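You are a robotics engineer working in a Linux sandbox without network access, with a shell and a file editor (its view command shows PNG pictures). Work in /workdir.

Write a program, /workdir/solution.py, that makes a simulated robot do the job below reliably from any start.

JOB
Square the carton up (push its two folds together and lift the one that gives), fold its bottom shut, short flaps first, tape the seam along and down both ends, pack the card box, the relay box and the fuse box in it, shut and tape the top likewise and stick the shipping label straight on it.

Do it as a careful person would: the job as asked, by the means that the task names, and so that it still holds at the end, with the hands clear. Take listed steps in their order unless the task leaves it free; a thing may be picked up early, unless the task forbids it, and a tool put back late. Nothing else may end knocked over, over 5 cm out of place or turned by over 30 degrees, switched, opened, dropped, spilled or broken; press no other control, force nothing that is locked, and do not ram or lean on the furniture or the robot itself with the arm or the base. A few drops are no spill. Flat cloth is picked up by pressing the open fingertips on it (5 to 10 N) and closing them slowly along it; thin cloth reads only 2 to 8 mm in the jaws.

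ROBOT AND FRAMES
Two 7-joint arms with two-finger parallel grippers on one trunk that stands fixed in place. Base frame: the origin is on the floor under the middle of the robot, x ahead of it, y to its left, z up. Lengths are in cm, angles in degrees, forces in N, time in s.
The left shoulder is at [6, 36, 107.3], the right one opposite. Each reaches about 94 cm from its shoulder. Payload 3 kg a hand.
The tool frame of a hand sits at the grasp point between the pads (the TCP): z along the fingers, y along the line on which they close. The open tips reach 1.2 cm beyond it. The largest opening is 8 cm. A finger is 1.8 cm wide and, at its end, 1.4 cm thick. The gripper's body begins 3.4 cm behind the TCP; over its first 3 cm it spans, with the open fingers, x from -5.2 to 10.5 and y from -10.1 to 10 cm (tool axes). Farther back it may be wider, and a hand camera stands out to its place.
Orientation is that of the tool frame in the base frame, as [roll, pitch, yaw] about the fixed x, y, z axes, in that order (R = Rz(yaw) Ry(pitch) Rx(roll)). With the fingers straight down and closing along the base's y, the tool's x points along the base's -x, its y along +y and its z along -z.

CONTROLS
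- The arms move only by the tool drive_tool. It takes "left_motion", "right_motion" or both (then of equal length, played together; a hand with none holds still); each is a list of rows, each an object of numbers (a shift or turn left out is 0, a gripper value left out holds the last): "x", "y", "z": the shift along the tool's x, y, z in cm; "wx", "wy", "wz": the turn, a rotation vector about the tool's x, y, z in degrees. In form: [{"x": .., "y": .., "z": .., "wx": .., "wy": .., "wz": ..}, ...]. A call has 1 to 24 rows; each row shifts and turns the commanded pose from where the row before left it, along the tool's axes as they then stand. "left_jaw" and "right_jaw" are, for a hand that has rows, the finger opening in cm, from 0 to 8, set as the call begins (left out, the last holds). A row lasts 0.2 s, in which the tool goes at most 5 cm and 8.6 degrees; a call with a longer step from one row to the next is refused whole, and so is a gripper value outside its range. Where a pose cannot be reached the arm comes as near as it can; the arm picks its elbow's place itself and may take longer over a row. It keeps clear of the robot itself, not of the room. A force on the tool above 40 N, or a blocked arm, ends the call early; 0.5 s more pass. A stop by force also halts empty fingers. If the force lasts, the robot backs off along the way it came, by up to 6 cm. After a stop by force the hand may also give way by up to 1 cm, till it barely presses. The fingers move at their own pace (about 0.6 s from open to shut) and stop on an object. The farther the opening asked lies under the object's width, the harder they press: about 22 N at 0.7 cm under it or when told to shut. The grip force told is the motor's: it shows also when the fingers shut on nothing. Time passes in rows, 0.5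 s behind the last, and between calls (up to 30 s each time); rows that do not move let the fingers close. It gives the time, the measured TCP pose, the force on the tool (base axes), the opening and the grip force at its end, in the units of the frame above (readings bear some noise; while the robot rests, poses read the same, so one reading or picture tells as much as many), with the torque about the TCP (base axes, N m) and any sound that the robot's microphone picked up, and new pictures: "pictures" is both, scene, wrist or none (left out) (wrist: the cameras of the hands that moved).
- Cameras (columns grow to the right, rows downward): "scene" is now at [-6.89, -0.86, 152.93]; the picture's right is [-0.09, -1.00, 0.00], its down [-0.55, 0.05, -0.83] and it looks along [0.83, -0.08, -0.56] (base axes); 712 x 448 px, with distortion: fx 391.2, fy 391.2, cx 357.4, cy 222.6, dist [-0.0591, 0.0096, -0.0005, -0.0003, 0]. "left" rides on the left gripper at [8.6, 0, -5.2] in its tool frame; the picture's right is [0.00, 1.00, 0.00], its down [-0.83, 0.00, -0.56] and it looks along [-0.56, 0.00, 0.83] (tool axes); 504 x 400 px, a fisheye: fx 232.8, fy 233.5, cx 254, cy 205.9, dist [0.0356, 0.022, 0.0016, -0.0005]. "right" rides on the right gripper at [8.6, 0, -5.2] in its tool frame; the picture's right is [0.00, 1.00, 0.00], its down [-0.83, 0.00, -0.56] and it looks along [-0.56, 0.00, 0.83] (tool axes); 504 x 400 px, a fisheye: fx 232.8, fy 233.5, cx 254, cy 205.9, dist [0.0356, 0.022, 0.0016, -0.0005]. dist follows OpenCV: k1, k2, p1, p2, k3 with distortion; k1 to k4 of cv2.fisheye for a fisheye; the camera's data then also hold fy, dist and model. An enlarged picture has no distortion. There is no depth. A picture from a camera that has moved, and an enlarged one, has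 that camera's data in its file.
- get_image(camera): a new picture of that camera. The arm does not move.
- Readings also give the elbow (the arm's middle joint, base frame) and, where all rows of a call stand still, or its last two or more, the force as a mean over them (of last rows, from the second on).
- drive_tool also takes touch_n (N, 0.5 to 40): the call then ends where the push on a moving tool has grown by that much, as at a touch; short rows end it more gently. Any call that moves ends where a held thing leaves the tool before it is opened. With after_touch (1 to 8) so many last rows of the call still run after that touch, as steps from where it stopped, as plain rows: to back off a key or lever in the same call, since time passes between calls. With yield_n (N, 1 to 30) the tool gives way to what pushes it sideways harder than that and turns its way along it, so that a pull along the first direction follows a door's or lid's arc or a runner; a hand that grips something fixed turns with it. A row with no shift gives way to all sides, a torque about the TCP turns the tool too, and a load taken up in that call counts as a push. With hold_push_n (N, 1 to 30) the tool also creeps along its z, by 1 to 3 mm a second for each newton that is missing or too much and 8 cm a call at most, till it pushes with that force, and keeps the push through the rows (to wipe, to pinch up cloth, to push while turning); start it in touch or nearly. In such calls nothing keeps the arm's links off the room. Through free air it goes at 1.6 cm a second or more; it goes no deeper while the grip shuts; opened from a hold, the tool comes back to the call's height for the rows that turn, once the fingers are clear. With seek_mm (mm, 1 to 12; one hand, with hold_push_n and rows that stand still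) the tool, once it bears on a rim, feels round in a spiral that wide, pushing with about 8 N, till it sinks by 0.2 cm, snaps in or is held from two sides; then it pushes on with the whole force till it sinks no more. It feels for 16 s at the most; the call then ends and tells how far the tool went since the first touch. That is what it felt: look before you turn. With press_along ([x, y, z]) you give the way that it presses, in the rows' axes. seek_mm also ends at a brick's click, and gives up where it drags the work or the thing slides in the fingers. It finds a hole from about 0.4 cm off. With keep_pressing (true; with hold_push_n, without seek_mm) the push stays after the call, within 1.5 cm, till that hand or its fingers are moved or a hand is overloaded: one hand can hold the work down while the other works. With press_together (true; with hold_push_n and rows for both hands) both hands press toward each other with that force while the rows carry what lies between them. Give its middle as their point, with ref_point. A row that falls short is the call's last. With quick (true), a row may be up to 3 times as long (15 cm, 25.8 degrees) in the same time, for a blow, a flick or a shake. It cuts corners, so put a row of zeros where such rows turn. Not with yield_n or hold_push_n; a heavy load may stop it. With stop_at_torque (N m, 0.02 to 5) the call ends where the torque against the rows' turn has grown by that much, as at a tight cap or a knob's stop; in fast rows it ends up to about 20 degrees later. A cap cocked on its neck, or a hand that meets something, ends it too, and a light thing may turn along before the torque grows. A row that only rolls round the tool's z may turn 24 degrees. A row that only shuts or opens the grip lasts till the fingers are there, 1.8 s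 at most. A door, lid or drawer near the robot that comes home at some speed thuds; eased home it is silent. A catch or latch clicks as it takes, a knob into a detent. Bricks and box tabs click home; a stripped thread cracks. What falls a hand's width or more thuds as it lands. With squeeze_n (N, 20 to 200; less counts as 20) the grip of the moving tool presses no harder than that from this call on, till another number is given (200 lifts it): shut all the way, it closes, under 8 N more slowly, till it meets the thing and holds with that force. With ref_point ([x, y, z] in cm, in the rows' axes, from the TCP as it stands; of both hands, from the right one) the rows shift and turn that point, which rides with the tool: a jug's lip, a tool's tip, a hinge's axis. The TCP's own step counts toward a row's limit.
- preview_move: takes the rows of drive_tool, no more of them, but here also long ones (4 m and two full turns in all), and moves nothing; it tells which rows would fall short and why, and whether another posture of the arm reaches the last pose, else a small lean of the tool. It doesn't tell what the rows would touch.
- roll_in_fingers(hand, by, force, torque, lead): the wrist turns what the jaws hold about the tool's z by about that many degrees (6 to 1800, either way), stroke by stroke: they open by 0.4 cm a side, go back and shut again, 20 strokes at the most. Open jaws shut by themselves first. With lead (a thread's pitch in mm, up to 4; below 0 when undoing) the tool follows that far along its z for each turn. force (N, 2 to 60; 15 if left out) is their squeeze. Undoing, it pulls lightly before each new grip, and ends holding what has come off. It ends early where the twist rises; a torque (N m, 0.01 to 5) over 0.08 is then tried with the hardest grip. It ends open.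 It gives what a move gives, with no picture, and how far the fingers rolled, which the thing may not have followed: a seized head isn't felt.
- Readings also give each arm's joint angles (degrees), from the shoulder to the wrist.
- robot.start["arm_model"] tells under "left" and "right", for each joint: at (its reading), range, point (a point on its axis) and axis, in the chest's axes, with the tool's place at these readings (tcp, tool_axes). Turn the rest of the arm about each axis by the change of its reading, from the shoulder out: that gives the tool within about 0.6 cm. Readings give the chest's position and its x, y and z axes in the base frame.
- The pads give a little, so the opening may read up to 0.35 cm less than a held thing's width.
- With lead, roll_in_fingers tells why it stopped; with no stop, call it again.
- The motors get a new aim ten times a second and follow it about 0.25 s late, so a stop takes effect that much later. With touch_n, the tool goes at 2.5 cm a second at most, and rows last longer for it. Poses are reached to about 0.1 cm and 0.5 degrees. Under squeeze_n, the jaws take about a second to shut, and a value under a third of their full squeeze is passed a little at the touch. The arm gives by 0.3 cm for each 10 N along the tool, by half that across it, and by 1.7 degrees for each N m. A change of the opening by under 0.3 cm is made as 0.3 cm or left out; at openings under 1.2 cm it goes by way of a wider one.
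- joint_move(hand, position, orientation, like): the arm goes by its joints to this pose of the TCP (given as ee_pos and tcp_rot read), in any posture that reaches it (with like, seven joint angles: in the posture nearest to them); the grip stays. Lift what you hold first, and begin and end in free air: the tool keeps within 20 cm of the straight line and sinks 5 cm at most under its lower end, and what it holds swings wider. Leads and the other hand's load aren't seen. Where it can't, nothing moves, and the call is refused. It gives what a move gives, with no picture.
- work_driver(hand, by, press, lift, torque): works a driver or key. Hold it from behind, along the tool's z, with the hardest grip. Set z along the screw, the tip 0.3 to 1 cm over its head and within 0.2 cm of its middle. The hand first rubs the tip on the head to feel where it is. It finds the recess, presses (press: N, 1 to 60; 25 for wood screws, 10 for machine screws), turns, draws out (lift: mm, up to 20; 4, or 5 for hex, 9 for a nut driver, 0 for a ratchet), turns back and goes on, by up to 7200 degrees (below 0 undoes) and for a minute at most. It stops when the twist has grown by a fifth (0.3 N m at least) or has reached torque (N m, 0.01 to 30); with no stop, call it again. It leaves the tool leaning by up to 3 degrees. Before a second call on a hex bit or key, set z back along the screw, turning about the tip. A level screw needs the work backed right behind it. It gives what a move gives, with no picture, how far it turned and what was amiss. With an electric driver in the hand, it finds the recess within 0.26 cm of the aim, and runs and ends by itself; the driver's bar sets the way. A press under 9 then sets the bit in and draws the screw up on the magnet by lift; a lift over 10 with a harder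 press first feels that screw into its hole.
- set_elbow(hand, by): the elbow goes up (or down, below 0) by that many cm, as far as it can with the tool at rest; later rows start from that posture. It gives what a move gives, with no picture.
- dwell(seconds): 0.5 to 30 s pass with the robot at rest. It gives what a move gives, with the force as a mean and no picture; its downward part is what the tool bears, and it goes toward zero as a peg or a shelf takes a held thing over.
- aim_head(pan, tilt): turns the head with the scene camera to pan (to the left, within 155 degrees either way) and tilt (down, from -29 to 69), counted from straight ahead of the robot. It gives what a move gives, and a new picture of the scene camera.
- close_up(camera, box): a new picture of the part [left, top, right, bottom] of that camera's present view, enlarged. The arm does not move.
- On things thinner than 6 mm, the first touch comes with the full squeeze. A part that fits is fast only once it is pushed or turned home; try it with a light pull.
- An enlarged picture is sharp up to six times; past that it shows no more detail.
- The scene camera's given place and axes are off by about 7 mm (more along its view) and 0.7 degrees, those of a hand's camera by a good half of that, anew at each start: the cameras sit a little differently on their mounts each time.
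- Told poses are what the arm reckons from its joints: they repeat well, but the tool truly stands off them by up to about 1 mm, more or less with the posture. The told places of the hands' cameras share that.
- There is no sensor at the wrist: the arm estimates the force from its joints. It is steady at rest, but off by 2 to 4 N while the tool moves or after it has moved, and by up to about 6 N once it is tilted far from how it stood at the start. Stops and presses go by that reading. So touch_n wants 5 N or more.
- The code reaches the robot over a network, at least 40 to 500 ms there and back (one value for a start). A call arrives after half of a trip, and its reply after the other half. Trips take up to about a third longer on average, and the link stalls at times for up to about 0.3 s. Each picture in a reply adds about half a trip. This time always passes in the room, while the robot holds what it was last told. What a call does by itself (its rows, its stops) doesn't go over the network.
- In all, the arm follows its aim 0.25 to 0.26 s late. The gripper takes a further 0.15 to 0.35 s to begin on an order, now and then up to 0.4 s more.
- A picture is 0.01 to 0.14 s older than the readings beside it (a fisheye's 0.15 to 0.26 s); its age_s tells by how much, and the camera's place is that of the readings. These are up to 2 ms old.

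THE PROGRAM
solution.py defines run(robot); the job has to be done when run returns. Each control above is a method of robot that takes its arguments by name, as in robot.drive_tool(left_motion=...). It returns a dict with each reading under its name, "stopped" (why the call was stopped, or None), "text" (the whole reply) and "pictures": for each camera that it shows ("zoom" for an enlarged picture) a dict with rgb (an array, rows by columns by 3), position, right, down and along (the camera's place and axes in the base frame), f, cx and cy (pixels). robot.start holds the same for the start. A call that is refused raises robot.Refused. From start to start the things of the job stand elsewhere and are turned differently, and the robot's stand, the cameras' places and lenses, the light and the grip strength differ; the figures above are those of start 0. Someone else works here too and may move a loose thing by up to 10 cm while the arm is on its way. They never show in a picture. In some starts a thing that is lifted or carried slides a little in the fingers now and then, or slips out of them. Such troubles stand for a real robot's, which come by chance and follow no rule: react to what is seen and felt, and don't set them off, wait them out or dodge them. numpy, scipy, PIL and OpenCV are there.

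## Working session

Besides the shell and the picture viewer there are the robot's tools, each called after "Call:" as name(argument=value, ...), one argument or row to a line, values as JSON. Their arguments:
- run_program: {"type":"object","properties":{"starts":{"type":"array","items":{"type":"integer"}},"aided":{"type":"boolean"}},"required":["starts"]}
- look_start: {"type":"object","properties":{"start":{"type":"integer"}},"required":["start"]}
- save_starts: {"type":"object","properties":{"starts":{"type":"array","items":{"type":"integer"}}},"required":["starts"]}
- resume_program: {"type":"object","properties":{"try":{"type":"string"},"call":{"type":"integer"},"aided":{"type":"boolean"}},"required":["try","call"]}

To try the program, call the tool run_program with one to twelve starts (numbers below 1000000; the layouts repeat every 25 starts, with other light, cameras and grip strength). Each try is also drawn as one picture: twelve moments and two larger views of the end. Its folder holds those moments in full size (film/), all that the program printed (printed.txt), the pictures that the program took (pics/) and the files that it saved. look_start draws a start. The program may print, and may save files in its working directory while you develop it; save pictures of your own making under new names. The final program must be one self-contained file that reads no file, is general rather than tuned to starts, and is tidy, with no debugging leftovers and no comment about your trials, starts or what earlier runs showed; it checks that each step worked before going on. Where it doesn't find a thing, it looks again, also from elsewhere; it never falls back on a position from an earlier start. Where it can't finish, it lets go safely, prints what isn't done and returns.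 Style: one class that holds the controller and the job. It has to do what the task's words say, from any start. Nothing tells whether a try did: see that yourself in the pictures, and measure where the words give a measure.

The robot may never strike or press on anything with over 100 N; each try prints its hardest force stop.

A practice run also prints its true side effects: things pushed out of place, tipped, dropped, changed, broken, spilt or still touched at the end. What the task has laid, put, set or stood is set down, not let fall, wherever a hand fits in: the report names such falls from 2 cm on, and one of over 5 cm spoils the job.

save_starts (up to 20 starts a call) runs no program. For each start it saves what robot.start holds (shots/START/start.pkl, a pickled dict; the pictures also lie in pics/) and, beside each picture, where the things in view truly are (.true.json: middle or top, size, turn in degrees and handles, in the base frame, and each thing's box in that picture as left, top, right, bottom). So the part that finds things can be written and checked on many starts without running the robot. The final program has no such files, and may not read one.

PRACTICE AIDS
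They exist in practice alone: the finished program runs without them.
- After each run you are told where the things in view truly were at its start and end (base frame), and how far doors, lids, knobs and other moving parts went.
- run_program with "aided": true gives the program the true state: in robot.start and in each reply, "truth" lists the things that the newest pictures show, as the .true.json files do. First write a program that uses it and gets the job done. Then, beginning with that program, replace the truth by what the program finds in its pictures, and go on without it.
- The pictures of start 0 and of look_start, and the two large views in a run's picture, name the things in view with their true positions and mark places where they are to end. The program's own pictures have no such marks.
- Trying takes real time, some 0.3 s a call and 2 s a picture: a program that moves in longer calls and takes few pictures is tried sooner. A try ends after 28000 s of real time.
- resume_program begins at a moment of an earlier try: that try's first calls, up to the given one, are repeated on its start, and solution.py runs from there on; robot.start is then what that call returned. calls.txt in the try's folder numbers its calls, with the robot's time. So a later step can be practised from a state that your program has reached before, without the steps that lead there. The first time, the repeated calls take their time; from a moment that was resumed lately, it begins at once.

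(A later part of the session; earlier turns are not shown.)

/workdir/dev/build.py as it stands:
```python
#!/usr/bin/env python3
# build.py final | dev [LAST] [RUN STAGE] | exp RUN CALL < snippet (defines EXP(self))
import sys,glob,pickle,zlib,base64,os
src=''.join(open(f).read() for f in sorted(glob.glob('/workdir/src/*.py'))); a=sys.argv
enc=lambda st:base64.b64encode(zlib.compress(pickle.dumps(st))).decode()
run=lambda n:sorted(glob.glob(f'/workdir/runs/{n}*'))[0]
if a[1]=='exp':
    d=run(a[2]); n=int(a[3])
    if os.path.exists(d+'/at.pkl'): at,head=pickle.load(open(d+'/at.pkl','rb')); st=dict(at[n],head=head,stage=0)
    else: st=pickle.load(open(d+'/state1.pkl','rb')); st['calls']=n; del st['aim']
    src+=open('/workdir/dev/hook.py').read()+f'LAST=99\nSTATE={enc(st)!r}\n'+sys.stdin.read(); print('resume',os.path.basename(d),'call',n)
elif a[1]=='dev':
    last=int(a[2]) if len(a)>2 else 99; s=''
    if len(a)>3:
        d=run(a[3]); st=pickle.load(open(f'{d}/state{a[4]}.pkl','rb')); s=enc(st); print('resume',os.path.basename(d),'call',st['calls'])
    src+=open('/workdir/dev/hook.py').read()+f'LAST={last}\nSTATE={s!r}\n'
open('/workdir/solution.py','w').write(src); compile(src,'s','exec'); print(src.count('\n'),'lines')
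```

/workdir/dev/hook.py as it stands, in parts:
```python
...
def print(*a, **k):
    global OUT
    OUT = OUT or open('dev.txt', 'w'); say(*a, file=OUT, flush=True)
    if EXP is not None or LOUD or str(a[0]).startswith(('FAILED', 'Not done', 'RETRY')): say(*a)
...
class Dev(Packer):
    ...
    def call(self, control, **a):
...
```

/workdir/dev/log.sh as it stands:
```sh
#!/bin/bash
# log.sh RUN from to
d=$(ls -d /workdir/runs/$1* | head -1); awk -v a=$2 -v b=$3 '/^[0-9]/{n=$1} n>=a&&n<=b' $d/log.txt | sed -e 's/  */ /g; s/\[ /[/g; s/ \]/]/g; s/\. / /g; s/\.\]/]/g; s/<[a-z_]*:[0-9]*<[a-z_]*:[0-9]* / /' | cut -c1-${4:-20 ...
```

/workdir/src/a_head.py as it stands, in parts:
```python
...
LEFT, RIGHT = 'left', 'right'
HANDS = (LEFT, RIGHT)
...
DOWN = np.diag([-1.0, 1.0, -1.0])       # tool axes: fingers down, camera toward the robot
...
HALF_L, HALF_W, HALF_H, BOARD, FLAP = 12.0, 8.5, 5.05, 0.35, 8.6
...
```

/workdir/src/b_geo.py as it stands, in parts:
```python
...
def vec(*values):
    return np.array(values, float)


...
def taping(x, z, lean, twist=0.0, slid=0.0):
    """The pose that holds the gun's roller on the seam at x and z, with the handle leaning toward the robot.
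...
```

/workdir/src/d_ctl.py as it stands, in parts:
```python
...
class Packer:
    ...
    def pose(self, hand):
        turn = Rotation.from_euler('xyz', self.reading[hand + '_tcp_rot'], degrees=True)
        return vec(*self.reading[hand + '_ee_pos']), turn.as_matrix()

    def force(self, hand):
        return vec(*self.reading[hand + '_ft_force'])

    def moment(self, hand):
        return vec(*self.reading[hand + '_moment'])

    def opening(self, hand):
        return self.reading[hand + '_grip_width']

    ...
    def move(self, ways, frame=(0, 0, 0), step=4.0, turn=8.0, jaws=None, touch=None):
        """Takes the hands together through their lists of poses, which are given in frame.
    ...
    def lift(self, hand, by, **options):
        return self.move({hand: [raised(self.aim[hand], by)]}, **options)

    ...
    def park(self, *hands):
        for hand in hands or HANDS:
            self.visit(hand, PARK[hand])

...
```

View /workdir/pics/s.png

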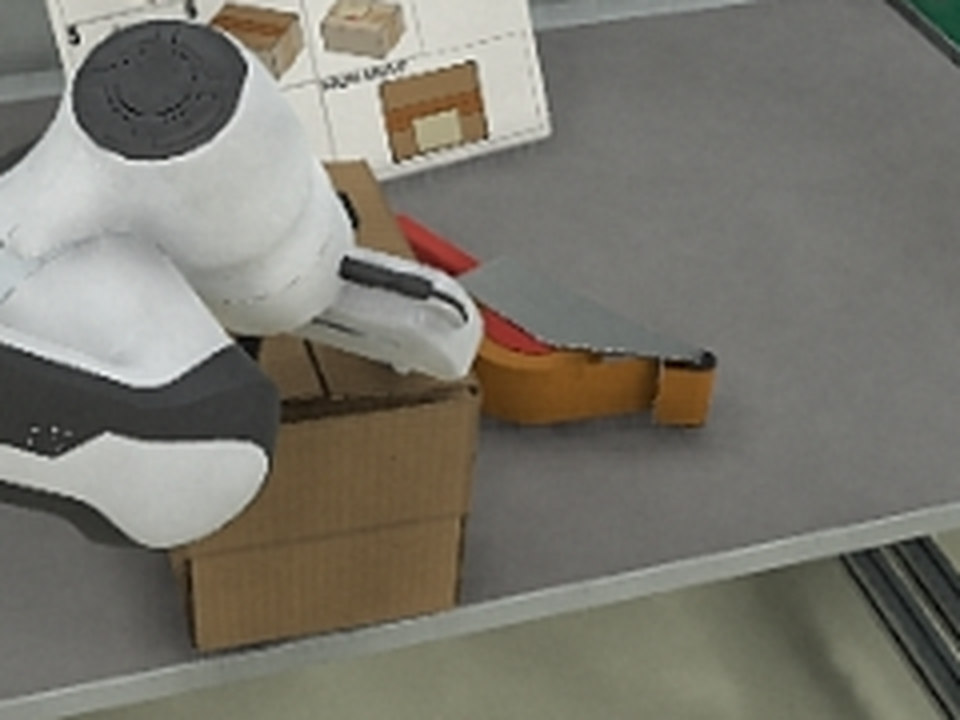

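```bash
cd /workdir && dev/build.py exp 078_start17 202 <<'EOF'
def EXP(self):
    self.gun(); print(self.reading['right_finger_force'], self.opening(RIGHT), self.force(RIGHT), self.moment(RIGHT))
    self.call('get_image', camera='right')
    top, end = self.rim + 0.2, HALF_L + BOARD + 1.2
    try:
        self.move({RIGHT: [taping(x, top + z, lean) for x, z, lean in ((4, 11, 0), (end + 0.8, 4, 0))]}, self.things['carton'], 3, 4)
    except RuntimeError as e: print(self.reading['text'][:900])
    self.gun(); print(self.T.get('red tape gun'))
EOF
```

```text
resume 078_start17 call 202
1436 lines
```

Call:
resume_program(
  try="078_start17",
  call=202,
  aided=true,
)

```text
start 17: the program ran to its end; ended at 330 s after 4 calls; force stops 0; side effects: sp carton back bottom is still touched; sp carton front bottom is still touched; sp gun is still touched; picture: runs/079_start17/film.png
truly, at the start (base frame, cm): carton middle [71.1, -27.7, 74.2], turned -94.0 degrees; card box middle [71.6, -7.2, 75.8], turned 0.0 degrees; carton inside top [66.7, -27.4, 82.8], turned -94.0 degrees; relay box middle [63.1, 1.8, 75.4], turned -10.0 degrees; fuse box middle [76.8, 16.9, 75.6], turned -41.0 degrees; shipping label middle [85.8, -2.3, 81.5], turned -89.0 degrees; carton back bottom flap middle [60.6, -44.0, 75.2], turned to 0.0 degrees (shut 90.0, open 0.0); carton front bottom flap middle [61.8, -27.1, 74.2], turned to 0.0 degrees (shut 90.0, open 0.0); carton left bottom flap middle [62.4, -23.6, 74.9], turned to 0.0 degrees (shut 90.0, open 0.0); carton right bottom flap middle [60.8, -47.6, 74.5], turned to -0.0 degrees (shut 90.0, open 0.0); carton back wall middle [70.0, -44.7, 75.2], turned to 178.0 degrees (shut 90.0, open 0.0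); carton left wall middle [71.4, -24.2, 74.9], turned to 2.0 degrees (shut 90.0, open 0.0); carton back top flap middle [79.4, -45.3, 75.2], turned to 0.0 degrees (shut 90.0, open 0.0); carton front top flap middle [80.5, -28.3, 74.2], turned to 0.0 degrees (shut 90.0, open 0.0); carton left top flap middle [80.3, -24.8, 74.9], turned to 0.0 degrees (shut 90.0, open 0.0); label feeder middle [88.4, -2.2, 77.7], turned -89.0 degrees
truly, at the end (base frame, cm): carton middle [67.8, -11.1, 87.6], turned 175.0 degrees; card box middle [65.2, 25.2, 75.8], turned 0.0 degrees; carton inside top [67.2, -19.8, 92.1], turned 175.0 degrees; relay box middle [74.3, 7.2, 75.4], turned 0.0 degrees; fuse box middle [76.8, 16.9, 75.6], turned -41.0 degrees; shipping label middle [85.8, -2.3, 81.5], turned -89.0 degrees; carton right bottom flap middle [59.3, -19.2, 92.3], turned to 89.6 degrees (shut 90.0, open 0.0); red tape gun middle [86.6, -21.7, 110.9], turned -98.0 degrees; carton right wall middle [55.0, -18.8, 87.6], turned to 90.1 degrees (shut 90.0, open 0.0); carton back bottom flap middle [66.8, -24.2, 92.9], turned to 87.7 degrees (shut 90.0, open 0.0); carton front bottom flap middle [67.5, -15.4, 92.9], turned to 88.0 degrees (shut 90.0, open 0.0); carton back wall middle [66.5, -28.5, 87.6], turned to 89.9 degrees (shut 90.0, open 0.0); carton left bottom flap middle [75.0, -20.4, 92.4], turned to 89.6 degrees (shut 90.0, open 0.0); carton right top flap middle [55.0, -18.8, 78.7], turned to -0.0 degrees (shut 90.0, open 0.0); carton back top flap middle [66.5, -28.5, 78.3], turned to -0.5 degrees (shut 90.0, open 0.0); carton front top flap middle [67.8, -11.3, 78.3], turned to 2.2 degrees (shut 90.0, open 0.0)
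truly, parts that move: carton back bottom flap turns from 90 (shut) to 0 (open) degrees: 0 at the start, 0 to 90.3 on the way, 87.7 at the end; carton front bottom flap turns from 90 (shut) to 0 (open) degrees: 0 at the start, 0 to 89.2 on the way, 88 at the end; carton left bottom flap turns from 90 (shut) to 0 (open) degrees: 0 at the start, 0 to 164.5 on the way, 89.6 at the end; carton right bottom flap turns from 90 (shut) to 0 (open) degrees: -0 at the start, -0.1 to 170.8 on the way, 89.6 at the end; carton back wall turns from 90 (shut) to 0 (open) degrees: 178 at the start, 47.4 to 178 on the way, 89.9 at the end; carton left wall turns from 90 (shut) to 0 (open) degrees: 2 at the start, 2 to 132.6 on the way, 90.1 at the end; carton back top flap turns from 90 (shut) to 0 (open) degrees: 0 at the start, -0.5 to 0.4 on the way, -0.5 at the end; carton front top flap turns from 90 (shut) to 0 (open) degrees: 0 at the start, 0 to 2.2 on the way, 2.2 at the end
   gun centre off [0.01 0.01 0.24] handle [ 0.05 -0.    0.08]
37.6 2.18 [-0.4 -1.5 -5.7] [0.13 0.17 0.02]
   gun centre off [0.04 0.04 0.08] handle [ 0.09  0.02 -0.05]
{'name': 'red tape gun', 'centre': [86.6, -21.7, 111.0], 'size': [30.7, 12.5, 5.8], 'yaw': -96.0, 'tilt': 89, 'foot_top_z': [95.6, 126.4], 'handles': [[84.9, -21.4, 120.3]]}
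== 0 exp: call 206 t 330 real 7 bw=90 rb=90 bb=88 fb=88 lb=90 rw=90 rt=-0 bt=-0 ft=2
```

```bash
cd /workdir && dev/build.py exp 078_start17 203 <<'EOF'
def EXP(self):
    print(self.reading['text'][:1200])
    self.aim = {h: self.pose(h) for h in HANDS}
    self.lift(LEFT, 10); self.park(LEFT)
    self.move({RIGHT: [(vec(62,-45,118), DOWN)]})
    self.call('get_image', camera='right'); print(self.T.get('red tape gun'))
    self.park()
    self.gun(); print(self.T.get('red tape gun'))
EOF
```

```text
resume 078_start17 call 203
1436 lines
```

Call:
resume_program(
  try="078_start17",
  call=203,
  aided=true,
)

```text
start 17: the program ran to its end; ended at 340 s after 7 calls; force stops 0; side effects: sp gun is still touched; picture: runs/080_start17/film.png
truly, at the start (base frame, cm): carton middle [71.1, -27.7, 74.2], turned -94.0 degrees; card box middle [71.6, -7.2, 75.8], turned 0.0 degrees; carton inside top [66.7, -27.4, 82.8], turned -94.0 degrees; relay box middle [63.1, 1.8, 75.4], turned -10.0 degrees; fuse box middle [76.8, 16.9, 75.6], turned -41.0 degrees; shipping label middle [85.8, -2.3, 81.5], turned -89.0 degrees; carton back bottom flap middle [60.6, -44.0, 75.2], turned to 0.0 degrees (shut 90.0, open 0.0); carton front bottom flap middle [61.8, -27.1, 74.2], turned to 0.0 degrees (shut 90.0, open 0.0); carton left bottom flap middle [62.4, -23.6, 74.9], turned to 0.0 degrees (shut 90.0, open 0.0); carton right bottom flap middle [60.8, -47.6, 74.5], turned to -0.0 degrees (shut 90.0, open 0.0); carton back wall middle [70.0, -44.7, 75.2], turned to 178.0 degrees (shut 90.0, open 0.0); carton left wall middle [71.4, -24.2, 74.9], turned to 2.0 degrees (shut 90.0, open 0.0); carton back top flap middle [79.4, -45.3, 75.2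], turned to 0.0 degrees (shut 90.0, open 0.0); carton front top flap middle [80.5, -28.3, 74.2], turned to 0.0 degrees (shut 90.0, open 0.0); carton left top flap middle [80.3, -24.8, 74.9], turned to 0.0 degrees (shut 90.0, open 0.0); label feeder middle [88.4, -2.2, 77.7], turned -89.0 degrees
truly, at the end (base frame, cm): carton middle [67.9, -11.3, 87.6], turned 176.0 degrees; card box middle [65.2, 25.2, 75.8], turned 0.0 degrees; carton inside top [67.2, -19.9, 92.1], turned 176.0 degrees; relay box middle [74.3, 7.2, 75.4], turned 0.0 degrees; fuse box middle [76.8, 16.9, 75.6], turned -41.0 degrees; shipping label middle [85.8, -2.3, 81.5], turned -89.0 degrees; red tape gun middle [45.6, -58.3, 108.5], turned 0.0 degrees
truly, parts that move: carton back bottom flap turns from 90 (shut) to 0 (open) degrees: 0 at the start, 0 to 87.7 on the way, 49.3 at the end; carton front bottom flap turns from 90 (shut) to 0 (open) degrees: 0 at the start, 0 to 88 on the way, 49.4 at the end; carton left bottom flap turns from 90 (shut) to 0 (open) degrees: 0 at the start, 0 to 89.6 on the way, 87.3 at the end; carton right bottom flap turns from 90 (shut) to 0 (open) degrees: -0 at the start, -0 to 89.6 on the way, 89 at the end; carton back wall turns from 90 (shut) to 0 (open) degrees: 178 at the start, 89.9 to 178 on the way, 90.2 at the end; carton left wall turns from 90 (shut) to 0 (open) degrees: 2 at the start, 2 to 90.1 on the way, 89.8 at the end; carton back top flap turns from 90 (shut) to 0 (open) degrees: 0 at the start, -0.5 to 0.5 on the way, 0.5 at the end; carton front top flap turns from 90 (shut) to 0 (open) degrees: 0 at the start, 0 to 2.2 on the way, 1.4 at the end
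clock: 329.6
left_ee_pos: [59.59, -19.56, 94.56]
left_tcp_rot: [-179.9, 32.3, 140.0]
left_ft_force: [-0.9, -2.9, 8.8]
left_moment: [0.08, -0.2, -0.35]
left_grip_width: 7.96
left_finger_force: 0.1
left_joint angles: [29.4, 38.0, 17.5, 95.4, -36.2, 18.4, 31.9]
left_elbow: [27.1, 21.2, 127.38]
right_ee_pos: [84.81, -21.72, 115.08]
right_tcp_rot: [179.4, -70.2, 85.6]
right_ft_force: [-2.1, -0.4, -6.7]
right_moment: [0.12, 0.06, -0.25]
right_grip_width: 2.18
right_finger_force: 37.6
right_joint angles: [-13.0, 50.4, 20.2, 51.3, 55.8, 79.4, 83.4]
right_elbow: [35.2, -39.8, 121.5]
right joints allow a turn about the tool's z of: [30.0, -300.0]
chest position: [-0.01, -0.0, 107.28]
chest axes: [[1.0, 0.0, 0.0002], [0.0, 1.0, 0.0], [-0.0002, 0.0, 1.0]]
head pan, tilt: [-14.0, 42.1]
{'name': 'red tape gun', 'centre': [65.7, -43.3, 116.4], 'size': [30.7, 12.5, 5.8], 'yaw': 0.0, 'tilt': 19, 'foot_top_z': [108.6, 124.2], 'handles': [[56.8, -45.0, 119.5]]}
   gun centre off [-0.04  0.04  0.05] handle [-0.08 -0.02 -0.13]
{'name': 'red tape gun', 'centre': [45.7, -58.3, 108.5], 'size': [30.7, 12.5, 5.8], 'yaw': 0.0, 'tilt': 19, 'foot_top_z': [100.8, 116.2], 'handles': [[36.8, -60.0, 111.5]]}
== 0 exp: call 210 t 340 real 14
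```

```bash
cd /workdir && dev/log.sh 078_start2 288 296 200; dev/log.sh 078_start2 318 324 260; echo; echo START6; tail -n 5 runs/078_start6/dev.txt | cut -c1-250; grep -n "lay_tape" runs/078_start6/log.txt | tail -1 | cut -c1-20; tail -n 16 runs/078_start6/log.txt | sed -e 's/  */ /g; s/\[ /[/g; s/ \]/]/g; s/\. / /g; s/\.\]/]/g' | cut -c1-260
```

```text
288 j reach:611 r [61.7 23.3 101.6] F[-0 -0 -2] M[0.02, -0.18, -0.04] w3.99 q[38 46 14 63 -13 56 -173]
289 d reach:620 r [62.4 24 87.9] F[1 -1 -2] M[0.18, 0.19, -0.12] w8.01 q[40 57 11 64 -13 44 -173]
292 d take:869 r [62.4 24.2 82.4] F[2 0 -3] M[0.07, 0.07, -0.06] w8.01 q[40 63 10 61 -14 41 -172]
293 d take:870 r [62.4 24.1 76.9] F[1 -0 -2] M[0.12, 0.08, 0.02] w8.01 q[41 70 10 56 -14 38 -172]
294 d grip:595 r [62.4 24.1 76.9] F[1 0 -2] M[0.0, 0.17, -0.01] w5.31 q[41 70 10 56 -14 38 -172]
295 d lift:592 r [62.4 24.1 100.9] F[1 1 -4] M[-0.04, 0.11, -0.03] w5.31 q[40 49 12 58 -12 57 -173]
296 d pack:1191<pack_boxes:1203 r [64.9 -17.7 102.3] F[3 2 -3] M[-0.02, 0.44, -0.13] w5.31 q[32 31 -17 81 0 92 -74]
320 d reach:609 l [62.4 24 101.5] F[-2 -0 2] M[-0.06, -0.23, -0.21] w5.79 q[23 8 -11 117 2 55 56]
321 j reach:611 l [42 52 109.9] F[-1 -0 -0] M[0.14, -0.3, -0.16] w5.79 q[-25 -28 1 143 0 65 -24]
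322 d reach:614 r [58.7 10.6 102.8] F[0 1 -2] M[-0.11, 0.16, -0.09] w8.01 q[99 75 -96 93 86 85 119]
 > right hand out of reach, approached as far as the arm can: row 19 (row 19: joint 7 at its end (1 is at the shoulder); short by 1.2 cm and 2.0 degrees)

START6
   fit gun r [ 85.3 -61.6 -12.9] 0.98 err [0.3 0.  0.1]
   fit carton l [ 66.4 -19.9  -6.1  90.1  49.9  90.1  45.9  90. ] 0.83 err [-0.4 -0.1 -0.1]
  #231 roll:1100<lay_tape:1135 ['right hand out of reach, approached as far as the arm can: row 3 (row 3: joint 5, 6 at its end (1 is at the shoulder); short by 2.8 cm and 0.0 degrees)']
FAILED tape the bottom RuntimeError('the right hand fell short') [('tape', 1088), ('lay_tape', 1135), ('roll', 1100), ('move', 581)]
bw=92 bb=90 fb=90 lb=91 rb=90 lw=88 rw=88 bt=-0 ft=5 lt=-0 rt=-0
176:231 d roll:1100<
220 d press:638<lay_tape:1129<tape:1088 r [34.5 -16.7 92.9] F[1 -5 -5] M[0.05, -0.26, -0.18] w2.20 q[80 -70 -104 172 96 25 -111]
221 d press:638<lay_tape:1129<tape:1088 r [34.7 -16.8 92.9] F[2 -4 -5] M[0.05, -0.22, -0.06] w2.20 q[80 -70 -104 172 95 25 -111]
222 d press:638<lay_tape:1129<tape:1088 r [34.9 -16.8 93] F[-1 -3 -5] M[0.1, -0.18, -0.32] w2.20 q[80 -70 -103 171 96 25 -110]
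 > heard: rip
223 d press:638<lay_tape:1129<tape:1088 r [35 -16.8 92.9] F[-2 -4 -5] M[0.09, -0.27, -0.21] w2.20 q[81 -70 -103 171 95 25 -110]
224 d press:638<lay_tape:1129<tape:1088 r [35.1 -16.8 93] F[-3 -5 -5] M[0.05, -0.12, -0.08] w2.20 q[81 -70 -103 171 96 25 -110]
225 d press:638<lay_tape:1129<tape:1088 r [35.2 -16.7 93] F[-4 -4 -4] M[0.07, 0.02, -0.02] w2.20 q[81 -70 -103 171 96 25 -110]
226 d press:638<lay_tape:1129<tape:1088 r [35.2 -16.7 93] F[-3 -5 -5] M[0.13, -0.02, -0.03] w2.20 q[81 -70 -103 171 96 25 -111]
227 d press:638<lay_tape:1129<tape:1088 r [35.3 -16.8 93] F[-5 -6 -4] M[0.14, -0.01, -0.25] w2.20 q[81 -70 -103 170 96 25 -111]
228 d roll:1100<lay_tape:1131<tape:1088 r [35.4 -16.8 88.7] F[-5 -2 -4] M[0.1, -0.23, 0.1] w2.20 q[87 -72 -114 167 90 27 -115]
 > heard: rip
229 d roll:1100<lay_tape:1132<tape:1088 r [43.5 -17.7 105.9] F[2 -3 -4] M[0.21, -0.12, -0.21] w2.20 q[102 -85 -74 138 140 -32 -50]
 > heard: snap
230 d roll:1100<lay_tape:1132<tape:1088 r [43.7 -17.7 106.1] F[2 -2 -5] M[0.19, -0.15, -0.25] w2.20 q[103 -85 -74 136 141 -33 -49]
231 d roll:1100<lay_tape:1135<tape:1088 r [45 -17.7 111.3] F[1 -3 -4] M[0.12, -0.11, -0.25] w2.20 q[103 -73 -74 128 163 -33 -64]
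 > right hand out of reach, approached as far as the arm can: row 3 (row 3: joint 5, 6 at its end (1 is at the shoulder); short by 2.8 cm and 0.0 degrees)
```

```bash
cd /workdir && echo START7; tail -n 14 runs/078_start7/dev.txt | cut -c1-220; dev/log.sh 078_start7 44 62 260; echo START9;  tail -n 9 runs/078_start9/dev.txt | cut -c1-220;  tail -n 8 runs/078_start9/log.txt | sed -e 's/  */ /g; s/\[ /[/g; s/ \]/]/g; s/\. / /g; s/\.\]/]/g' | cut -c1-300
```

```text
START7
   fit carton l+r [ 72.4 -16.7  16.8] 0.99 err [-0.1 -0.  -0.2]
  #53 slide_flat:932<prepare_flat:945 stopped in row 3 (right hand): the force on the tool changed by as much as was asked; the commanded pose now l
   fit carton l+r [ 72.4 -16.7  16.7] 0.99 err [-0.1 -0.  -0.3]
  #66 slide_flat:932<prepare_flat:945 stopped in row 3 (right hand): the force on the tool changed by as much as was asked; the commanded pose now l
   fit carton l+r [ 72.4 -16.7  16.7] 0.99 err [-0.1 -0.  -0.3]
  #79 slide_flat:932<prepare_flat:945 stopped in row 4 (right hand): the force on the tool changed by as much as was asked; the commanded pose now l
   fit carton l+r [ 72.4 -16.7  16.7] 1.00 err [-0.1  0.  -0.3]
  #92 slide_flat:932<prepare_flat:945 stopped in row 4 (right hand): the force on the tool changed by as much as was asked; the commanded pose now l
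   fit carton l+r [ 72.4 -16.7  16.7] 1.00 err [-0.1 -0.  -0.3]
  #105 slide_flat:932<prepare_flat:945 stopped in row 4 (right hand): the force on the tool passed its limit at 40 N (the readings are from after the
   fit carton l+r [ 72.4 -16.7  16.7] 0.99 err [-0.1 -0.  -0.3]
  #118 slide_flat:932<prepare_flat:945 stopped in row 4 (right hand): the force on the tool changed by as much as was asked; the commanded pose now l
FAILED square the carton up RuntimeError('the flat carton does not come to its place') [('work', 1400), ('square_up', 967), ('prepare_flat', 951)]
bw=178 fb=0 lb=0 bb=0 rb=-0 lw=2 lt=0 ft=0 bt=0 rt=-0
44 j reach:611 l [60.7 -5.9 100] F[-0 2 1] M[-0.21, -0.02, -0.16] w6.43 q[34 25 2 96 5 52 -39]
45 d reach:620 l [60.8 -6 86.1] F[-0 1 -0] M[-0.17, -0.01, -0.02] w0.00 q[35 37 2 100 6 37 -41]
46 j reach:611 r [73.6 -48.4 100] F[-1 -1 0] M[-0.13, -0.06, 0.15] w8.00 q[-12 30 0 85 8 68 -122]
47 d reach:620 r [73.7 -48.3 86] F[-1 -1 0] M[-0.09, -0.12, -0.09] w0.00 q[-13 41 1 90 8 54 -124]
52 d slide_flat:931 l [60.8 -6 79.1] F[-1 1 2] M[-0.08, 0.02, -0.1] w0.00 q[35 45 2 98 6 31 -42] | r [73.6 -48.5 79.1] F[0 0 1] M[-0.06, 0.05, 0.15] w0.00 q[-13 48 2 88 8 48 -124]
53 d slide_flat:932 l [60.7 -5.9 77] F[0 1 0] M[-0.1, -0.01, -0.03] w0.00 q[35 47 2 97 6 30 -42] | r [73.6 -48.4 77.4] F[-1 0 2] M[-0.26, 0.01, 0.15] w0.00 q[-13 50 2 88 8 46 -124]
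 > stopped in row 3 (right hand): the force on the tool changed by as much as was asked; the commanded pose now lies on the row's line, as far along as the tool got
54 d slide_flat:938 l [60.8 -5.9 88.1] F[-1 0 0] M[-0.04, -0.15, -0.17] w0.00 q[34 35 3 100 5 39 -40] | r [73.6 -48.4 88.4] F[0 -0 -0] M[-0.02, 0.06, 0.21] w0.00 q[-14 39 2 90 7 56 -123]
55 d reach:609 l [60.8 -5.9 100] F[-0 1 -0] M[-0.17, -0.06, -0.17] w0.00 q[34 25 3 96 4 52 -39]
56 j reach:611 l [60.8 -5.9 99.9] F[-1 0 2] M[-0.07, -0.09, -0.11] w0.00 q[36 25 1 96 6 52 -40]
57 d reach:620 l [60.9 -5.9 86.1] F[-0 1 0] M[-0.13, -0.1, -0.08] w0.00 q[35 37 2 100 6 37 -41]
58 d reach:609 r [73.6 -48.4 100] F[1 0 -0] M[-0.1, 0.03, 0.13] w0.00 q[-14 31 3 85 6 69 -121]
59 j reach:611 r [73.6 -48.4 100] F[0 0 1] M[-0.03, -0.03, 0.09] w0.00 q[-14 31 3 85 6 69 -121]
60 d reach:620 r [73.7 -48.4 86.2] F[-0 -0 1] M[-0.08, -0.14, 0.06] w0.00 q[-15 41 4 90 6 54 -123]
START9
   fit carton l+r [ 73.8 -28.5  -0.1] 1.00 err [ 0.   0.  -0.1]
   fit carton l+r [ 64.  -16.2  -0.9] 1.00 err [0.1 0.  0.1]
  #130 square_up:977 stopped in row 9 (right hand): the force on the tool changed by as much as was asked; the commanded pose now l
   fit square_up s [ 63.8 -16.8  -1.2  74.9] 0.99 
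== 1 square the carton up: call 138 t 232 real 157 bw=106 lb=0 fb=0 bb=0 rb=0 lw=74 rw=74 lt=0 ft=0 bt=0 rt=-0
   fit carton l+r [ 63.8 -16.7  -1.1] 1.00 err [ 0.1  0.1 -0.1]
  #152 stand_up:1014 stopped in row 3 (right hand): the force on the tool passed its limit at 54 N (the readings are from after the
FAILED stand it upside down RuntimeError('stopped in row 3 (right hand): the force on the tool passed its limit at 54 N (the readings are from after the stop); the commanded pose is now the measured one') [('work', 1400)
bw=110 lb=0 fb=0 bb=0 rb=0 lw=70 rw=70 lt=0 ft=1 bt=1 rt=0
142 d reach:620<hands_beside:995<stand_up:1009 r [63.2 -42.3 100.2] F[-2 -2 0] M[0.2, -0.2, 0.05] w7.01 q[-8 9 2 118 0 53 -96]
147 d hands_beside:998<stand_up:1009 l [64 -2.2 91.2] F[-3 -2 1] M[0.27, -0.28, 0.48] w6.96 q[3 44 18 102 96 72 -58] | r [63.4 -37.2 91.2] F[1 1 -2] M[0.64, -0.02, -0.07] w7.01 q[-25 43 2 102 71 101 -56]
148 d hands_beside:999<stand_up:1009 l [64.1 -2.2 85.2] F[-3 -0 2] M[0.25, -0.26, 0.35] w6.96 q[4 52 17 98 95 72 -61] | r [63.4 -37.3 85.2] F[2 -1 -1] M[0.47, -0.13, 0.2] w7.01 q[-25 50 2 98 70 100 -59]
149 d press:638<close_in:645<stand_up:1010 l [64.3 -5.4 85.3] F[0 14 7] M[0.52, -0.24, 0.09] w6.84 q[6 53 18 95 96 68 -60] | r [63.5 -33.6 85.4] F[-0 -7 3] M[0.78, -0.22, -0.15] w7.08 q[-23 49 4 101 72 97 -60]
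150 d stand_up:1011 l [64 -6.1 88.9] F[-2 2 0] M[0.17, -0.24, 0.33] w6.96 q[6 49 20 98 97 68 -58] | r [63.4 -33.3 89] F[2 -1 -2] M[0.61, -0.01, -0.07] w7.01 q[-23 44 5 104 73 97 -58]
151 d stand_up:1014 l [70 -6.4 94.4] F[-2 -0 -1] M[0.03, -0.19, 0.24] w6.96 q[6 50 20 87 93 66 42] | r [70 -33.5 94.4] F[2 -0 -1] M[0.48, -0.09, 0.0] w7.01 q[-19 46 2 90 76 101 42]
152 d stand_up:1014 l [70 -6.5 90.6] F[-2 2 -1] M[0.12, -0.35, 0.27] w6.96 q[6 55 20 84 93 66 39] | r [70.3 -34.2 92] F[0 -1 3] M[0.4, -0.13, -0.02] w7.01 q[-19 50 2 88 75 100 42]
 > stopped in row 3 (right hand): the force on the tool passed its limit at 54 N (the readings are from after the stop); the commanded pose is now the measured one
```

```bash
cd /workdir && for d in runs/077* runs/078*; do echo $d; grep "stand_up:101[01]\|stand_up:100[0-9] l\|turn_over" $d/log.txt | grep "press\|d stand_up\|d turn_over" | sed -e 's/  */ /g; s/\[ /[/g; s/ \]/]/g; s/\. / /g; s/\.\]/]/g; s/ q\[[^]]*\]//g; s/ M\[[^]]*\]//g; s/<close_in:[0-9]*//' | cut -c1-130 | head -14; done 2>/dev/null | head -110
```

```text
runs/077_start1
236 d press:627<turn_over:1120 l [70.9 -10.3 86.2] F[2 4 1] w7.02 | r [69.1 -30.8 86.2] F[2 -4 -1] w6.99
237 d press:627<turn_over:1120 l [71 -10.4 86.2] F[3 9 2] w7.04 | r [69.1 -30.7 86.2] F[1 -8 -1] w7.02
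238 d press:627<turn_over:1120 l [71.1 -10.4 86.1] F[3 12 2] w7.04 | r [69.1 -30.7 86.2] F[0 -12 -0] w7.04
239 d press:627<turn_over:1120 l [71.1 -10.4 86.1] F[2 15 3] w7.04 | r [69.2 -30.7 86.2] F[-1 -14 0] w7.04
240 d turn_over:1121 l [71.2 -10.4 95] F[3 13 0] w7.04 | r [69.2 -30.7 95.1] F[-2 -13 -3] w7.04
241 d turn_over:1123 l [66.5 -9.7 95.8] F[1 15 -1] w7.04 | r [64.2 -29.7 96.1] F[1 -14 1] w7.04
242 d turn_over:1123 l [66.4 -9.6 83.1] F[-1 15 0] w7.06 | r [64.2 -29.9 83.2] F[4 -15 -2] w7.04
243 d turn_over:1124 l [66.4 -9.7 81.1] F[-3 14 2] w7.06 | r [64.2 -29.9 81.2] F[5 -15 -2] w7.04
244 d turn_over:1125 l [66.7 -6.7 81.2] F[-1 4 1] w6.99 | r [63.7 -32.8 81.1] F[3 -0 -2] w6.99
245 d turn_over:1127 l [67.1 -2.6 102.1] F[1 4 0] w6.99 | r [63.2 -36.8 102.1] F[2 -2 -2] w6.99
runs/077_start2
runs/077_start3
runs/077_start5
219 d press:627<turn_over:1120 l [71.9 -10 86.2] F[-1 6 1] w7.02 | r [69.2 -30.5 86.2] F[-3 -2 -1] w7.02
220 d press:627<turn_over:1120 l [72 -10.1 86.2] F[2 11 1] w7.06 | r [69.1 -30.3 86.2] F[-4 -6 -1] w7.06
221 d press:627<turn_over:1120 l [72.1 -10.1 86.2] F[4 14 1] w7.06 | r [69.1 -30.3 86.2] F[-6 -9 -0] w7.06
222 d press:627<turn_over:1120 l [72 -10.1 86.2] F[4 15 0] w7.06 | r [69.1 -30.3 86.2] F[-7 -11 -0] w7.06
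223 d turn_over:1121 l [72.1 -10.1 95] F[4 16 -2] w7.06 | r [69.1 -30.3 95.1] F[-6 -10 -2] w7.06
224 d turn_over:1123 l [66.7 -9.6 95.7] F[-0 18 -4] w7.06 | r [64.2 -29.7 96] F[-1 -12 0] w7.06
225 d turn_over:1123 l [66.6 -9.6 83.1] F[-3 18 0] w7.06 | r [64.3 -29.9 83.1] F[1 -12 -3] w7.06
226 d turn_over:1124 l [66.6 -9.6 81] F[-3 16 -0] w7.06 | r [64.4 -29.9 81.2] F[1 -15 -2] w7.06
227 d turn_over:1125 l [66.9 -6.7 81.2] F[-2 3 -3] w6.98 | r [63.7 -32.7 81.2] F[-3 1 -2] w6.98
228 d turn_over:1127 l [67.3 -2.7 102.1] F[-2 3 -1] w6.98 | r [63.2 -36.8 102.1] F[-2 -0 -2] w6.98
runs/078_start16
114 d press:638<stand_up:1010 l [68.6 -5.3 85.3] F[2 10 0] w6.91 | r [68.5 -32.9 85.2] F[-0 -3 3] w7.04
115 d press:638<stand_up:1010 l [68.6 -5.5 85.3] F[2 10 0] w6.91 | r [68.4 -32.7 85.3] F[-0 -5 2] w7.00
116 d press:638<stand_up:1010 l [68.6 -5.5 85.2] F[1 13 2] w6.91 | r [68.5 -32.7 85.3] F[1 -8 3] w7.04
117 d press:638<stand_up:1010 l [68.6 -5.5 85.2] F[1 16 2] w6.91 | r [68.5 -32.7 85.3] F[-1 -10 4] w7.04
118 d stand_up:1011 l [68.6 -5.6 88.8] F[3 13 -4] w6.91 | r [68.4 -32.8 88.9] F[-0 -10 -0] w7.04
runs/078_start17
115 d press:638<stand_up:1010 l [64.1 -5.2 85.3] F[1 12 5] w6.99 | r [63.4 -33.1 85.3] F[0 -8 0] w7.07
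116 d press:638<stand_up:1010 l [64.1 -5.4 85.3] F[1 10 4] w6.99 | r [63.4 -33 85.3] F[-1 -7 -0] w7.07
117 d press:638<stand_up:1010 l [64.1 -5.4 85.3] F[1 12 4] w6.99 | r [63.4 -32.9 85.3] F[-2 -8 1] w7.07
118 d press:638<stand_up:1010 l [64.1 -5.6 85.3] F[0 11 4] w6.99 | r [63.4 -32.8 85.3] F[-1 -7 -1] w7.07
119 d press:638<stand_up:1010 l [64.1 -5.6 85.3] F[0 12 4] w6.99 | r [63.4 -32.8 85.3] F[1 -9 -1] w7.03
120 d press:638<stand_up:1010 l [64.1 -5.7 85.3] F[-3 14 4] w6.99 | r [63.4 -32.8 85.3] F[-1 -10 -1] w7.03
121 d stand_up:1011 l [64.1 -5.8 88.8] F[0 11 -3] w6.99 | r [63.4 -32.9 88.9] F[-1 -9 -4] w6.99
runs/078_start2
119 d press:638<stand_up:1010 l [64.9 -5.1 85.3] F[0 6 7] w6.96 | r [63.8 -32.8 85.3] F[0 -3 1] w7.08
120 d press:638<stand_up:1010 l [65 -5.3 85.3] F[0 8 7] w6.93 | r [63.8 -32.6 85.2] F[1 -5 1] w7.08
121 d press:638<stand_up:1010 l [65 -5.3 85.3] F[1 10 6] w6.93 | r [63.9 -32.4 85.2] F[1 -6 1] w7.08
122 d press:638<stand_up:1010 l [65 -5.3 85.3] F[1 11 6] w6.93 | r [63.9 -32.4 85.2] F[1 -7 0] w7.08
123 d press:638<stand_up:1010 l [65.1 -5.4 85.3] F[-1 14 7] w6.93 | r [63.9 -32.5 85.2] F[1 -8 0] w7.08
124 d stand_up:1011 l [65 -5.5 88.9] F[0 8 0] w6.93 | r [63.8 -32.5 88.8] F[1 -10 -4] w7.05
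243 d press:638<turn_over:1147 l [71.4 -10 86.2] F[2 4 3] w7.02 | r [69.2 -30.5 86.2] F[-2 -4 -4] w7.02
244 d press:638<turn_over:1147 l [71.6 -10.1 86.2] F[5 7 2] w7.05 | r [69.2 -30.4 86.2] F[-2 -8 -3] w7.05
245 d press:638<turn_over:1147 l [71.7 -10.2 86.2] F[5 7 2] w7.05 | r [69.2 -30.3 86.2] F[-3 -10 -3] w7.05
246 d press:638<turn_over:1147 l [71.7 -10.2 86.2] F[5 10 2] w7.05 | r [69.2 -30.3 86.2] F[-4 -12 -3] w7.05
247 d press:638<turn_over:1147 l [71.7 -10.2 86.2] F[5 12 3] w7.05 | r [69.2 -30.3 86.2] F[-2 -14 -3] w7.05
248 d turn_over:1148 l [71.8 -10.2 95.1] F[6 12 1] w7.05 | r [69.2 -30.3 95.1] F[-3 -14 -4] w7.05
249 d turn_over:1150 l [66.6 -9.7 95.6] F[0 13 -5] w7.08 | r [64.2 -29.8 96.2] F[2 -14 1] w7.08
250 d turn_over:1150 l [66.4 -9.7 83] F[-4 13 3] w7.08 | r [64.4 -29.9 83.2] F[5 -16 -4] w7.08
runs/078_start4
140 d press:638<stand_up:1010 l [64.6 -6.2 85.3] F[4 9 5] w6.92 | r [63.8 -34.3 85.4] F[-1 -3 5] w7.08
141 d press:638<stand_up:1010 l [64.6 -6.2 85.3] F[4 12 5] w6.92 | r [63.8 -34.2 85.4] F[-1 -4 5] w7.08
142 d press:638<stand_up:1010 l [64.6 -6.4 85.3] F[4 10 6] w6.92 | r [63.7 -34 85.4] F[-1 -5 6] w7.11
143 d press:638<stand_up:1010 l [64.6 -6.4 85.3] F[3 11 6] w6.92 | r [63.7 -34 85.5] F[-2 -5 6] w7.11
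144 d stand_up:1011 l [64.4 -6.9 88.9] F[2 3 -2] w7.00 | r [63.7 -34 89] F[-2 -5 0] w7.03
264 d press:638<turn_over:1147 l [71.7 -10.7 86.2] F[4 1 0] w7.03 | r [70 -31.2 86.2] F[-2 -0 -1] w7.00
265 d press:638<turn_over:1147 l [71.8 -10.8 86.2] F[4 6 -1] w7.03 | r [70 -31.1 86.2] F[-2 -6 -1] w7.00
266 d press:638<turn_over:1147 l [71.8 -10.8 86.2] F[3 9 -0] w7.03 | r [70 -31.1 86.2] F[-4 -9 -1] w7.00
267 d press:638<turn_over:1147 l [71.8 -10.9 86.2] F[3 12 0] w7.03 | r [70.1 -31.1 86.2] F[-4 -11 -0] w7.00
268 d turn_over:1148 l [71.9 -10.9 95] F[5 11 -2] w7.03 | r [70 -31.2 95.1] F[-4 -12 -1] w7.00
269 d turn_over:1150 l [66.4 -9.7 95.8] F[3 11 -4] w7.03 | r [64.1 -29.8 96] F[-2 -12 3] w7.00
270 d turn_over:1150 l [66.3 -9.6 83.1] F[1 12 -1] w7.03 | r [64.2 -29.9 83.2] F[-2 -14 2] w7.03
271 d turn_over:1151 l [66.3 -9.6 81] F[2 12 -2] w7.03 | r [64.2 -29.9 81.1] F[-2 -14 3] w7.03
272 d turn_over:1152 l [66.5 -6.7 81.1] F[1 -4 -1] w7.00 | r [63.8 -32.8 81.1] F[-2 0 2] w7.00
runs/078_start6
128 d press:638<stand_up:1010 l [63.4 -4.4 85.3] F[-5 5 6] w6.88 | r [63.3 -32.2 85.3] F[3 -8 3] w7.04
129 d press:638<stand_up:1010 l [63.4 -4.6 85.4] F[-5 4 5] w6.91 | r [63.3 -32.1 85.3] F[3 -8 3] w7.04
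130 d press:638<stand_up:1010 l [63.4 -4.8 85.3] F[-4 5 5] w6.91 | r [63.3 -31.9 85.3] F[3 -8 2] w7.04
131 d press:638<stand_up:1010 l [63.4 -4.8 85.3] F[-4 8 5] w6.91 | r [63.3 -31.9 85.3] F[3 -10 2] w7.04
132 d press:638<stand_up:1010 l [63.4 -4.8 85.3] F[-6 10 5] w6.91 | r [63.3 -31.9 85.3] F[4 -12 1] w7.04
133 d stand_up:1011 l [63.3 -5 88.8] F[-4 6 -2] w6.91 | r [63.3 -32 88.9] F[2 -14 -1] w7.04
runs/078_start7
runs/078_start8
113 d press:638<stand_up:1010 l [64.5 -5.8 85.3] F[-0 9 3] w6.93 | r [63.6 -33.6 85.3] F[5 -6 1] w7.05
114 d press:638<stand_up:1010 l [64.5 -6 85.2] F[-2 11 5] w6.92 | r [63.5 -33.5 85.3] F[4 -6 1] w7.05
115 d press:638<stand_up:1010 l [64.5 -6.1 85.2] F[-2 11 5] w6.90 | r [63.5 -33.3 85.3] F[7 -8 2] w7.05
116 d press:638<stand_up:1010 l [64.5 -6.2 85.2] F[-4 13 3] w6.92 | r [63.5 -33.3 85.3] F[7 -9 2] w7.05
117 d press:638<stand_up:1010 l [64.5 -6.1 85.2] F[-2 13 3] w6.92 | r [63.5 -33.3 85.3] F[6 -10 2] w7.05
118 d stand_up:1011 l [64.4 -6.3 88.8] F[-2 10 -4] w6.92 | r [63.6 -33.4 88.9] F[4 -12 -3] w7.02
236 d press:638<turn_over:1147 l [71.7 -10.2 86.2] F[0 2 -0] w7.01 | r [69.5 -30.6 86.2] F[4 -4 -2] w7.02
237 d press:638<turn_over:1147 l [71.8 -10.2 86.2] F[1 6 0] w7.02 | r [69.6 -30.5 86.2] F[1 -7 -2] w7.05
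238 d press:638<turn_over:1147 l [71.9 -10.3 86.2] F[1 9 1] w7.02 | r [69.6 -30.5 86.2] F[0 -10 -2] w7.05
239 d press:638<turn_over:1147 l [71.9 -10.3 86.2] F[2 10 1] w7.02 | r [69.6 -30.5 86.2] F[1 -12 -2] w7.05
240 d turn_over:1148 l [71.9 -10.3 95.1] F[1 9 -3] w7.02 | r [69.6 -30.5 95.1] F[1 -10 -3] w7.05
241 d turn_over:1150 l [66.5 -9.7 95.7] F[-1 10 -5] w7.02 | r [64.2 -29.8 96.1] F[4 -12 -0] w7.02
242 d turn_over:1150 l [66.4 -9.7 83] F[-2 11 -2] w7.05 | r [64.2 -29.9 83.2] F[6 -12 -1] w7.02
243 d turn_over:1151 l [66.4 -9.7 81.1] F[-4 10 1] w7.06 | r [64.2 -29.9 81.2] F[5 -12 0] w7.02
runs/078_start9
149 d press:638<stand_up:1010 l [64.3 -5.4 85.3] F[0 14 7] w6.84 | r [63.5 -33.6 85.4] F[-0 -7 3] w7.08
150 d stand_up:1011 l [64 -6.1 88.9] F[-2 2 0] w6.96 | r [63.4 -33.3 89] F[2 -1 -2] w7.01
```

```bash
cd /workdir && cat dev/plan.py dev/ed.py; grep -B1 "out of reach\|leant\|would meet" runs/078_start*/log.txt runs/077*/log.txt | sed -e 's/  */ /g; s/\[ /[/g; s/ \]/]/g; s/\. / /g; s/\.\]/]/g; s/ M\[[^]]*\]//g; s/runs.//; s/log.txt//' | cut -c1-220 | grep -v "^--" | head -40
```

```text
import sys,glob,time; sys.path.insert(0,'/workdir/dev')
import lay
exec(''.join(open(f).read() for f in sorted(glob.glob('/workdir/src/*.py'))))
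np.set_printoptions(precision=0,suppress=True,linewidth=200)
def world(s,left=None):
    T=lay.truth(s); o={n:vec(*T[n]['centre'][:2],T[n]['yaw']) for n in BOXES if n in T}
    t=T['carton inside']; o['carton']=vec(*(vec(*t['top'])+4.45*rz(t['yaw'])[:,1])[:2],t['yaw']+90)
    t=T['shipping label']; o['label']=vec(*t['centre'][:2],t['yaw']+90)
    P=Packer.__new__(Packer); P.things=o; P.rim=None; P.angles=vec(2,0,0,0,0); P.front=59.9 if s==16 else 54.75; f=np.clip(P.front-54.7,0,1.5); P.bench=vec(67.5+f,-20,-6-2.7*f)
    P.left_edge=[38,33,38,38,38,38,38,43,28,28,43,38,38,33,38,33,33,33,33,28,38,38,38,28,38][s]-.3; return P
def sim(P):
    P.log=[]
    def take(hand,name,grasp,opening): P.log.append('%s(%.0f p%.0f o%.1f)'%(hand[0].upper()+name[:2],grasp[0][0],math.degrees(math.asin(grasp[1][2,0])),opening)); return True
    def carry(hand,name,grasp,spot,hs): P.log.append(('>%s' if len(hs)>1 else 'DRAG%s')%spot); P.things[name]=spot
    P.take,P.carry,P.stayed=take,carry,lambda *a:True; P.park=P.stayed
if __name__=='__main__':
  for s in map(int,sys.argv[1:]) if sys.argv[1:] else range(25):
    P=world(s); sim(P); t0=time.time()
    try:
        P.shift(list(BOXES),P.out_of_the_way); P.log.append('||')
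        P.things['carton'],P.rim,P.angles=P.bench,TOP_RIM,vec(90,-45,0,-45,0)
        for n in BOXES:
            if n in P.things: P.shift([n],P.packing_grasp); del P.things[n]
        r='ok'
    except RuntimeError as e: r='FAIL'
    print(s,r,'%.1fs'%(time.time()-t0),' '.join(P.log))
def plot(P,tag='',k=5):
    m=np.full((46*k,62*k,3),255,np.uint8); px=lambda p:np.int32(np.stack([(45-p[...,1])*k,(98-p[...,0])*k],-1))
    cv2.polylines(m,[px(np.array([[100,P.left_edge],[P.front,P.left_edge],[P.front,-50]]))],0,(150,150,150))
    cube=np.array([(*c,1) for c in itertools.product((-1,1),repeat=3)]).T
    for n,col in (('carton',(30,90,160)),('label',(0,160,0)),('card box',(0,0,0)),('relay box',(200,100,0)),('fuse box',(0,190,220))):
        if n in P.things:
            for part in P.bulk(*[o for o in P.things if o!=n]): cv2.polylines(m,[cv2.convexHull(px((part@cube).T))],1,col,1)
    cv2.putText(m,tag,(2,12),0,.45,(0,0,0),1); m[-1]=0; m[:,-1]=0; return m
def sub(f,a,b,n=1):
    f='/workdir/'+f; s=open(f).read(); assert s.count(a)>=1,(f,a); open(f,'w').write(s.replace(a,b) if n==0 else s.replace(a,b,n))
078_start16/-226 d lay_tape:1136<tape:1088 l [73.9 -14.9 100] F[3 2 -1] w5.98 q[22 71 32 27 2 72 -71]
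078_start16/: > left hand out of reach, approached as far as the arm can: row 4 (row 4: the arm is stretched; short by 0.9 cm and 0.0 degrees)
078_start2/-322 d reach:614<take:865<pack:1187 r [58.7 10.6 102.8] F[0 1 -2] w8.01 q[99 75 -96 93 86 85 119]
078_start2/: > right hand out of reach, approached as far as the arm can: row 19 (row 19: joint 7 at its end (1 is at the shoulder); short by 1.2 cm and 2.0 degrees)
078_start6/-231 d roll:1100<lay_tape:1135<tape:1088 r [45 -17.7 111.3] F[1 -3 -4] w2.20 q[103 -73 -74 128 163 -33 -64]
078_start6/: > right hand out of reach, approached as far as the arm can: row 3 (row 3: joint 5, 6 at its end (1 is at the shoulder); short by 2.8 cm and 0.0 degrees)
078_start8/-295 d pack_boxes:1206 r [65.9 -19.9 76.5] F[-6 -4 12] w7.84 q[41 49 -26 98 10 50 -70]
078_start8/: > the right forearm leant on something, up to 8 N
078_start8/-296 d lift:592<pack_boxes:1207 r [66 -19.7 99.9] F[-1 2 -0] w8.00 q[47 28 -34 95 2 74 -70]
078_start8/: > the right forearm leant on something, up to 7 N
077_start2/-243 d roll:1073<lay_tape:1108<tape:1061 r [45.2 -18.3 109.5] F[1 -2 -9] w2.19 q[102 -74 -77 129 164 -33 -68]
077_start2/: > right hand out of reach, approached as far as the arm can: row 2 (row 2: joint 5, 6 at its end (1 is at the shoulder); short by 1.9 cm and 1.0 degrees)
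```

```bash
cd /workdir && dev/build.py exp 078_start4 76 <<'EOF'
def EXP(self):
    def g(w, **k):
        self.heard = ''
        self.call('drive_tool', left_motion=[{}] * 6, left_jaw=w, **k)
        print(w, k, self.opening(LEFT), self.reading['left_finger_force'], self.heard)
    for w in (4.1, 5, 4.0, 5, 3.9, 5, 3.8, 5, 3.7, 5): g(w)
    for w in (3.85, 5, 3.7, 5, 3.2, 5, 0, 5): g(w, squeeze_n=20)
    self.lift(LEFT, 8)
    for w in (3.85, 5, 3.2): g(w, squeeze_n=20)
EOF
```

```text
resume 078_start4 call 76
1437 lines
```

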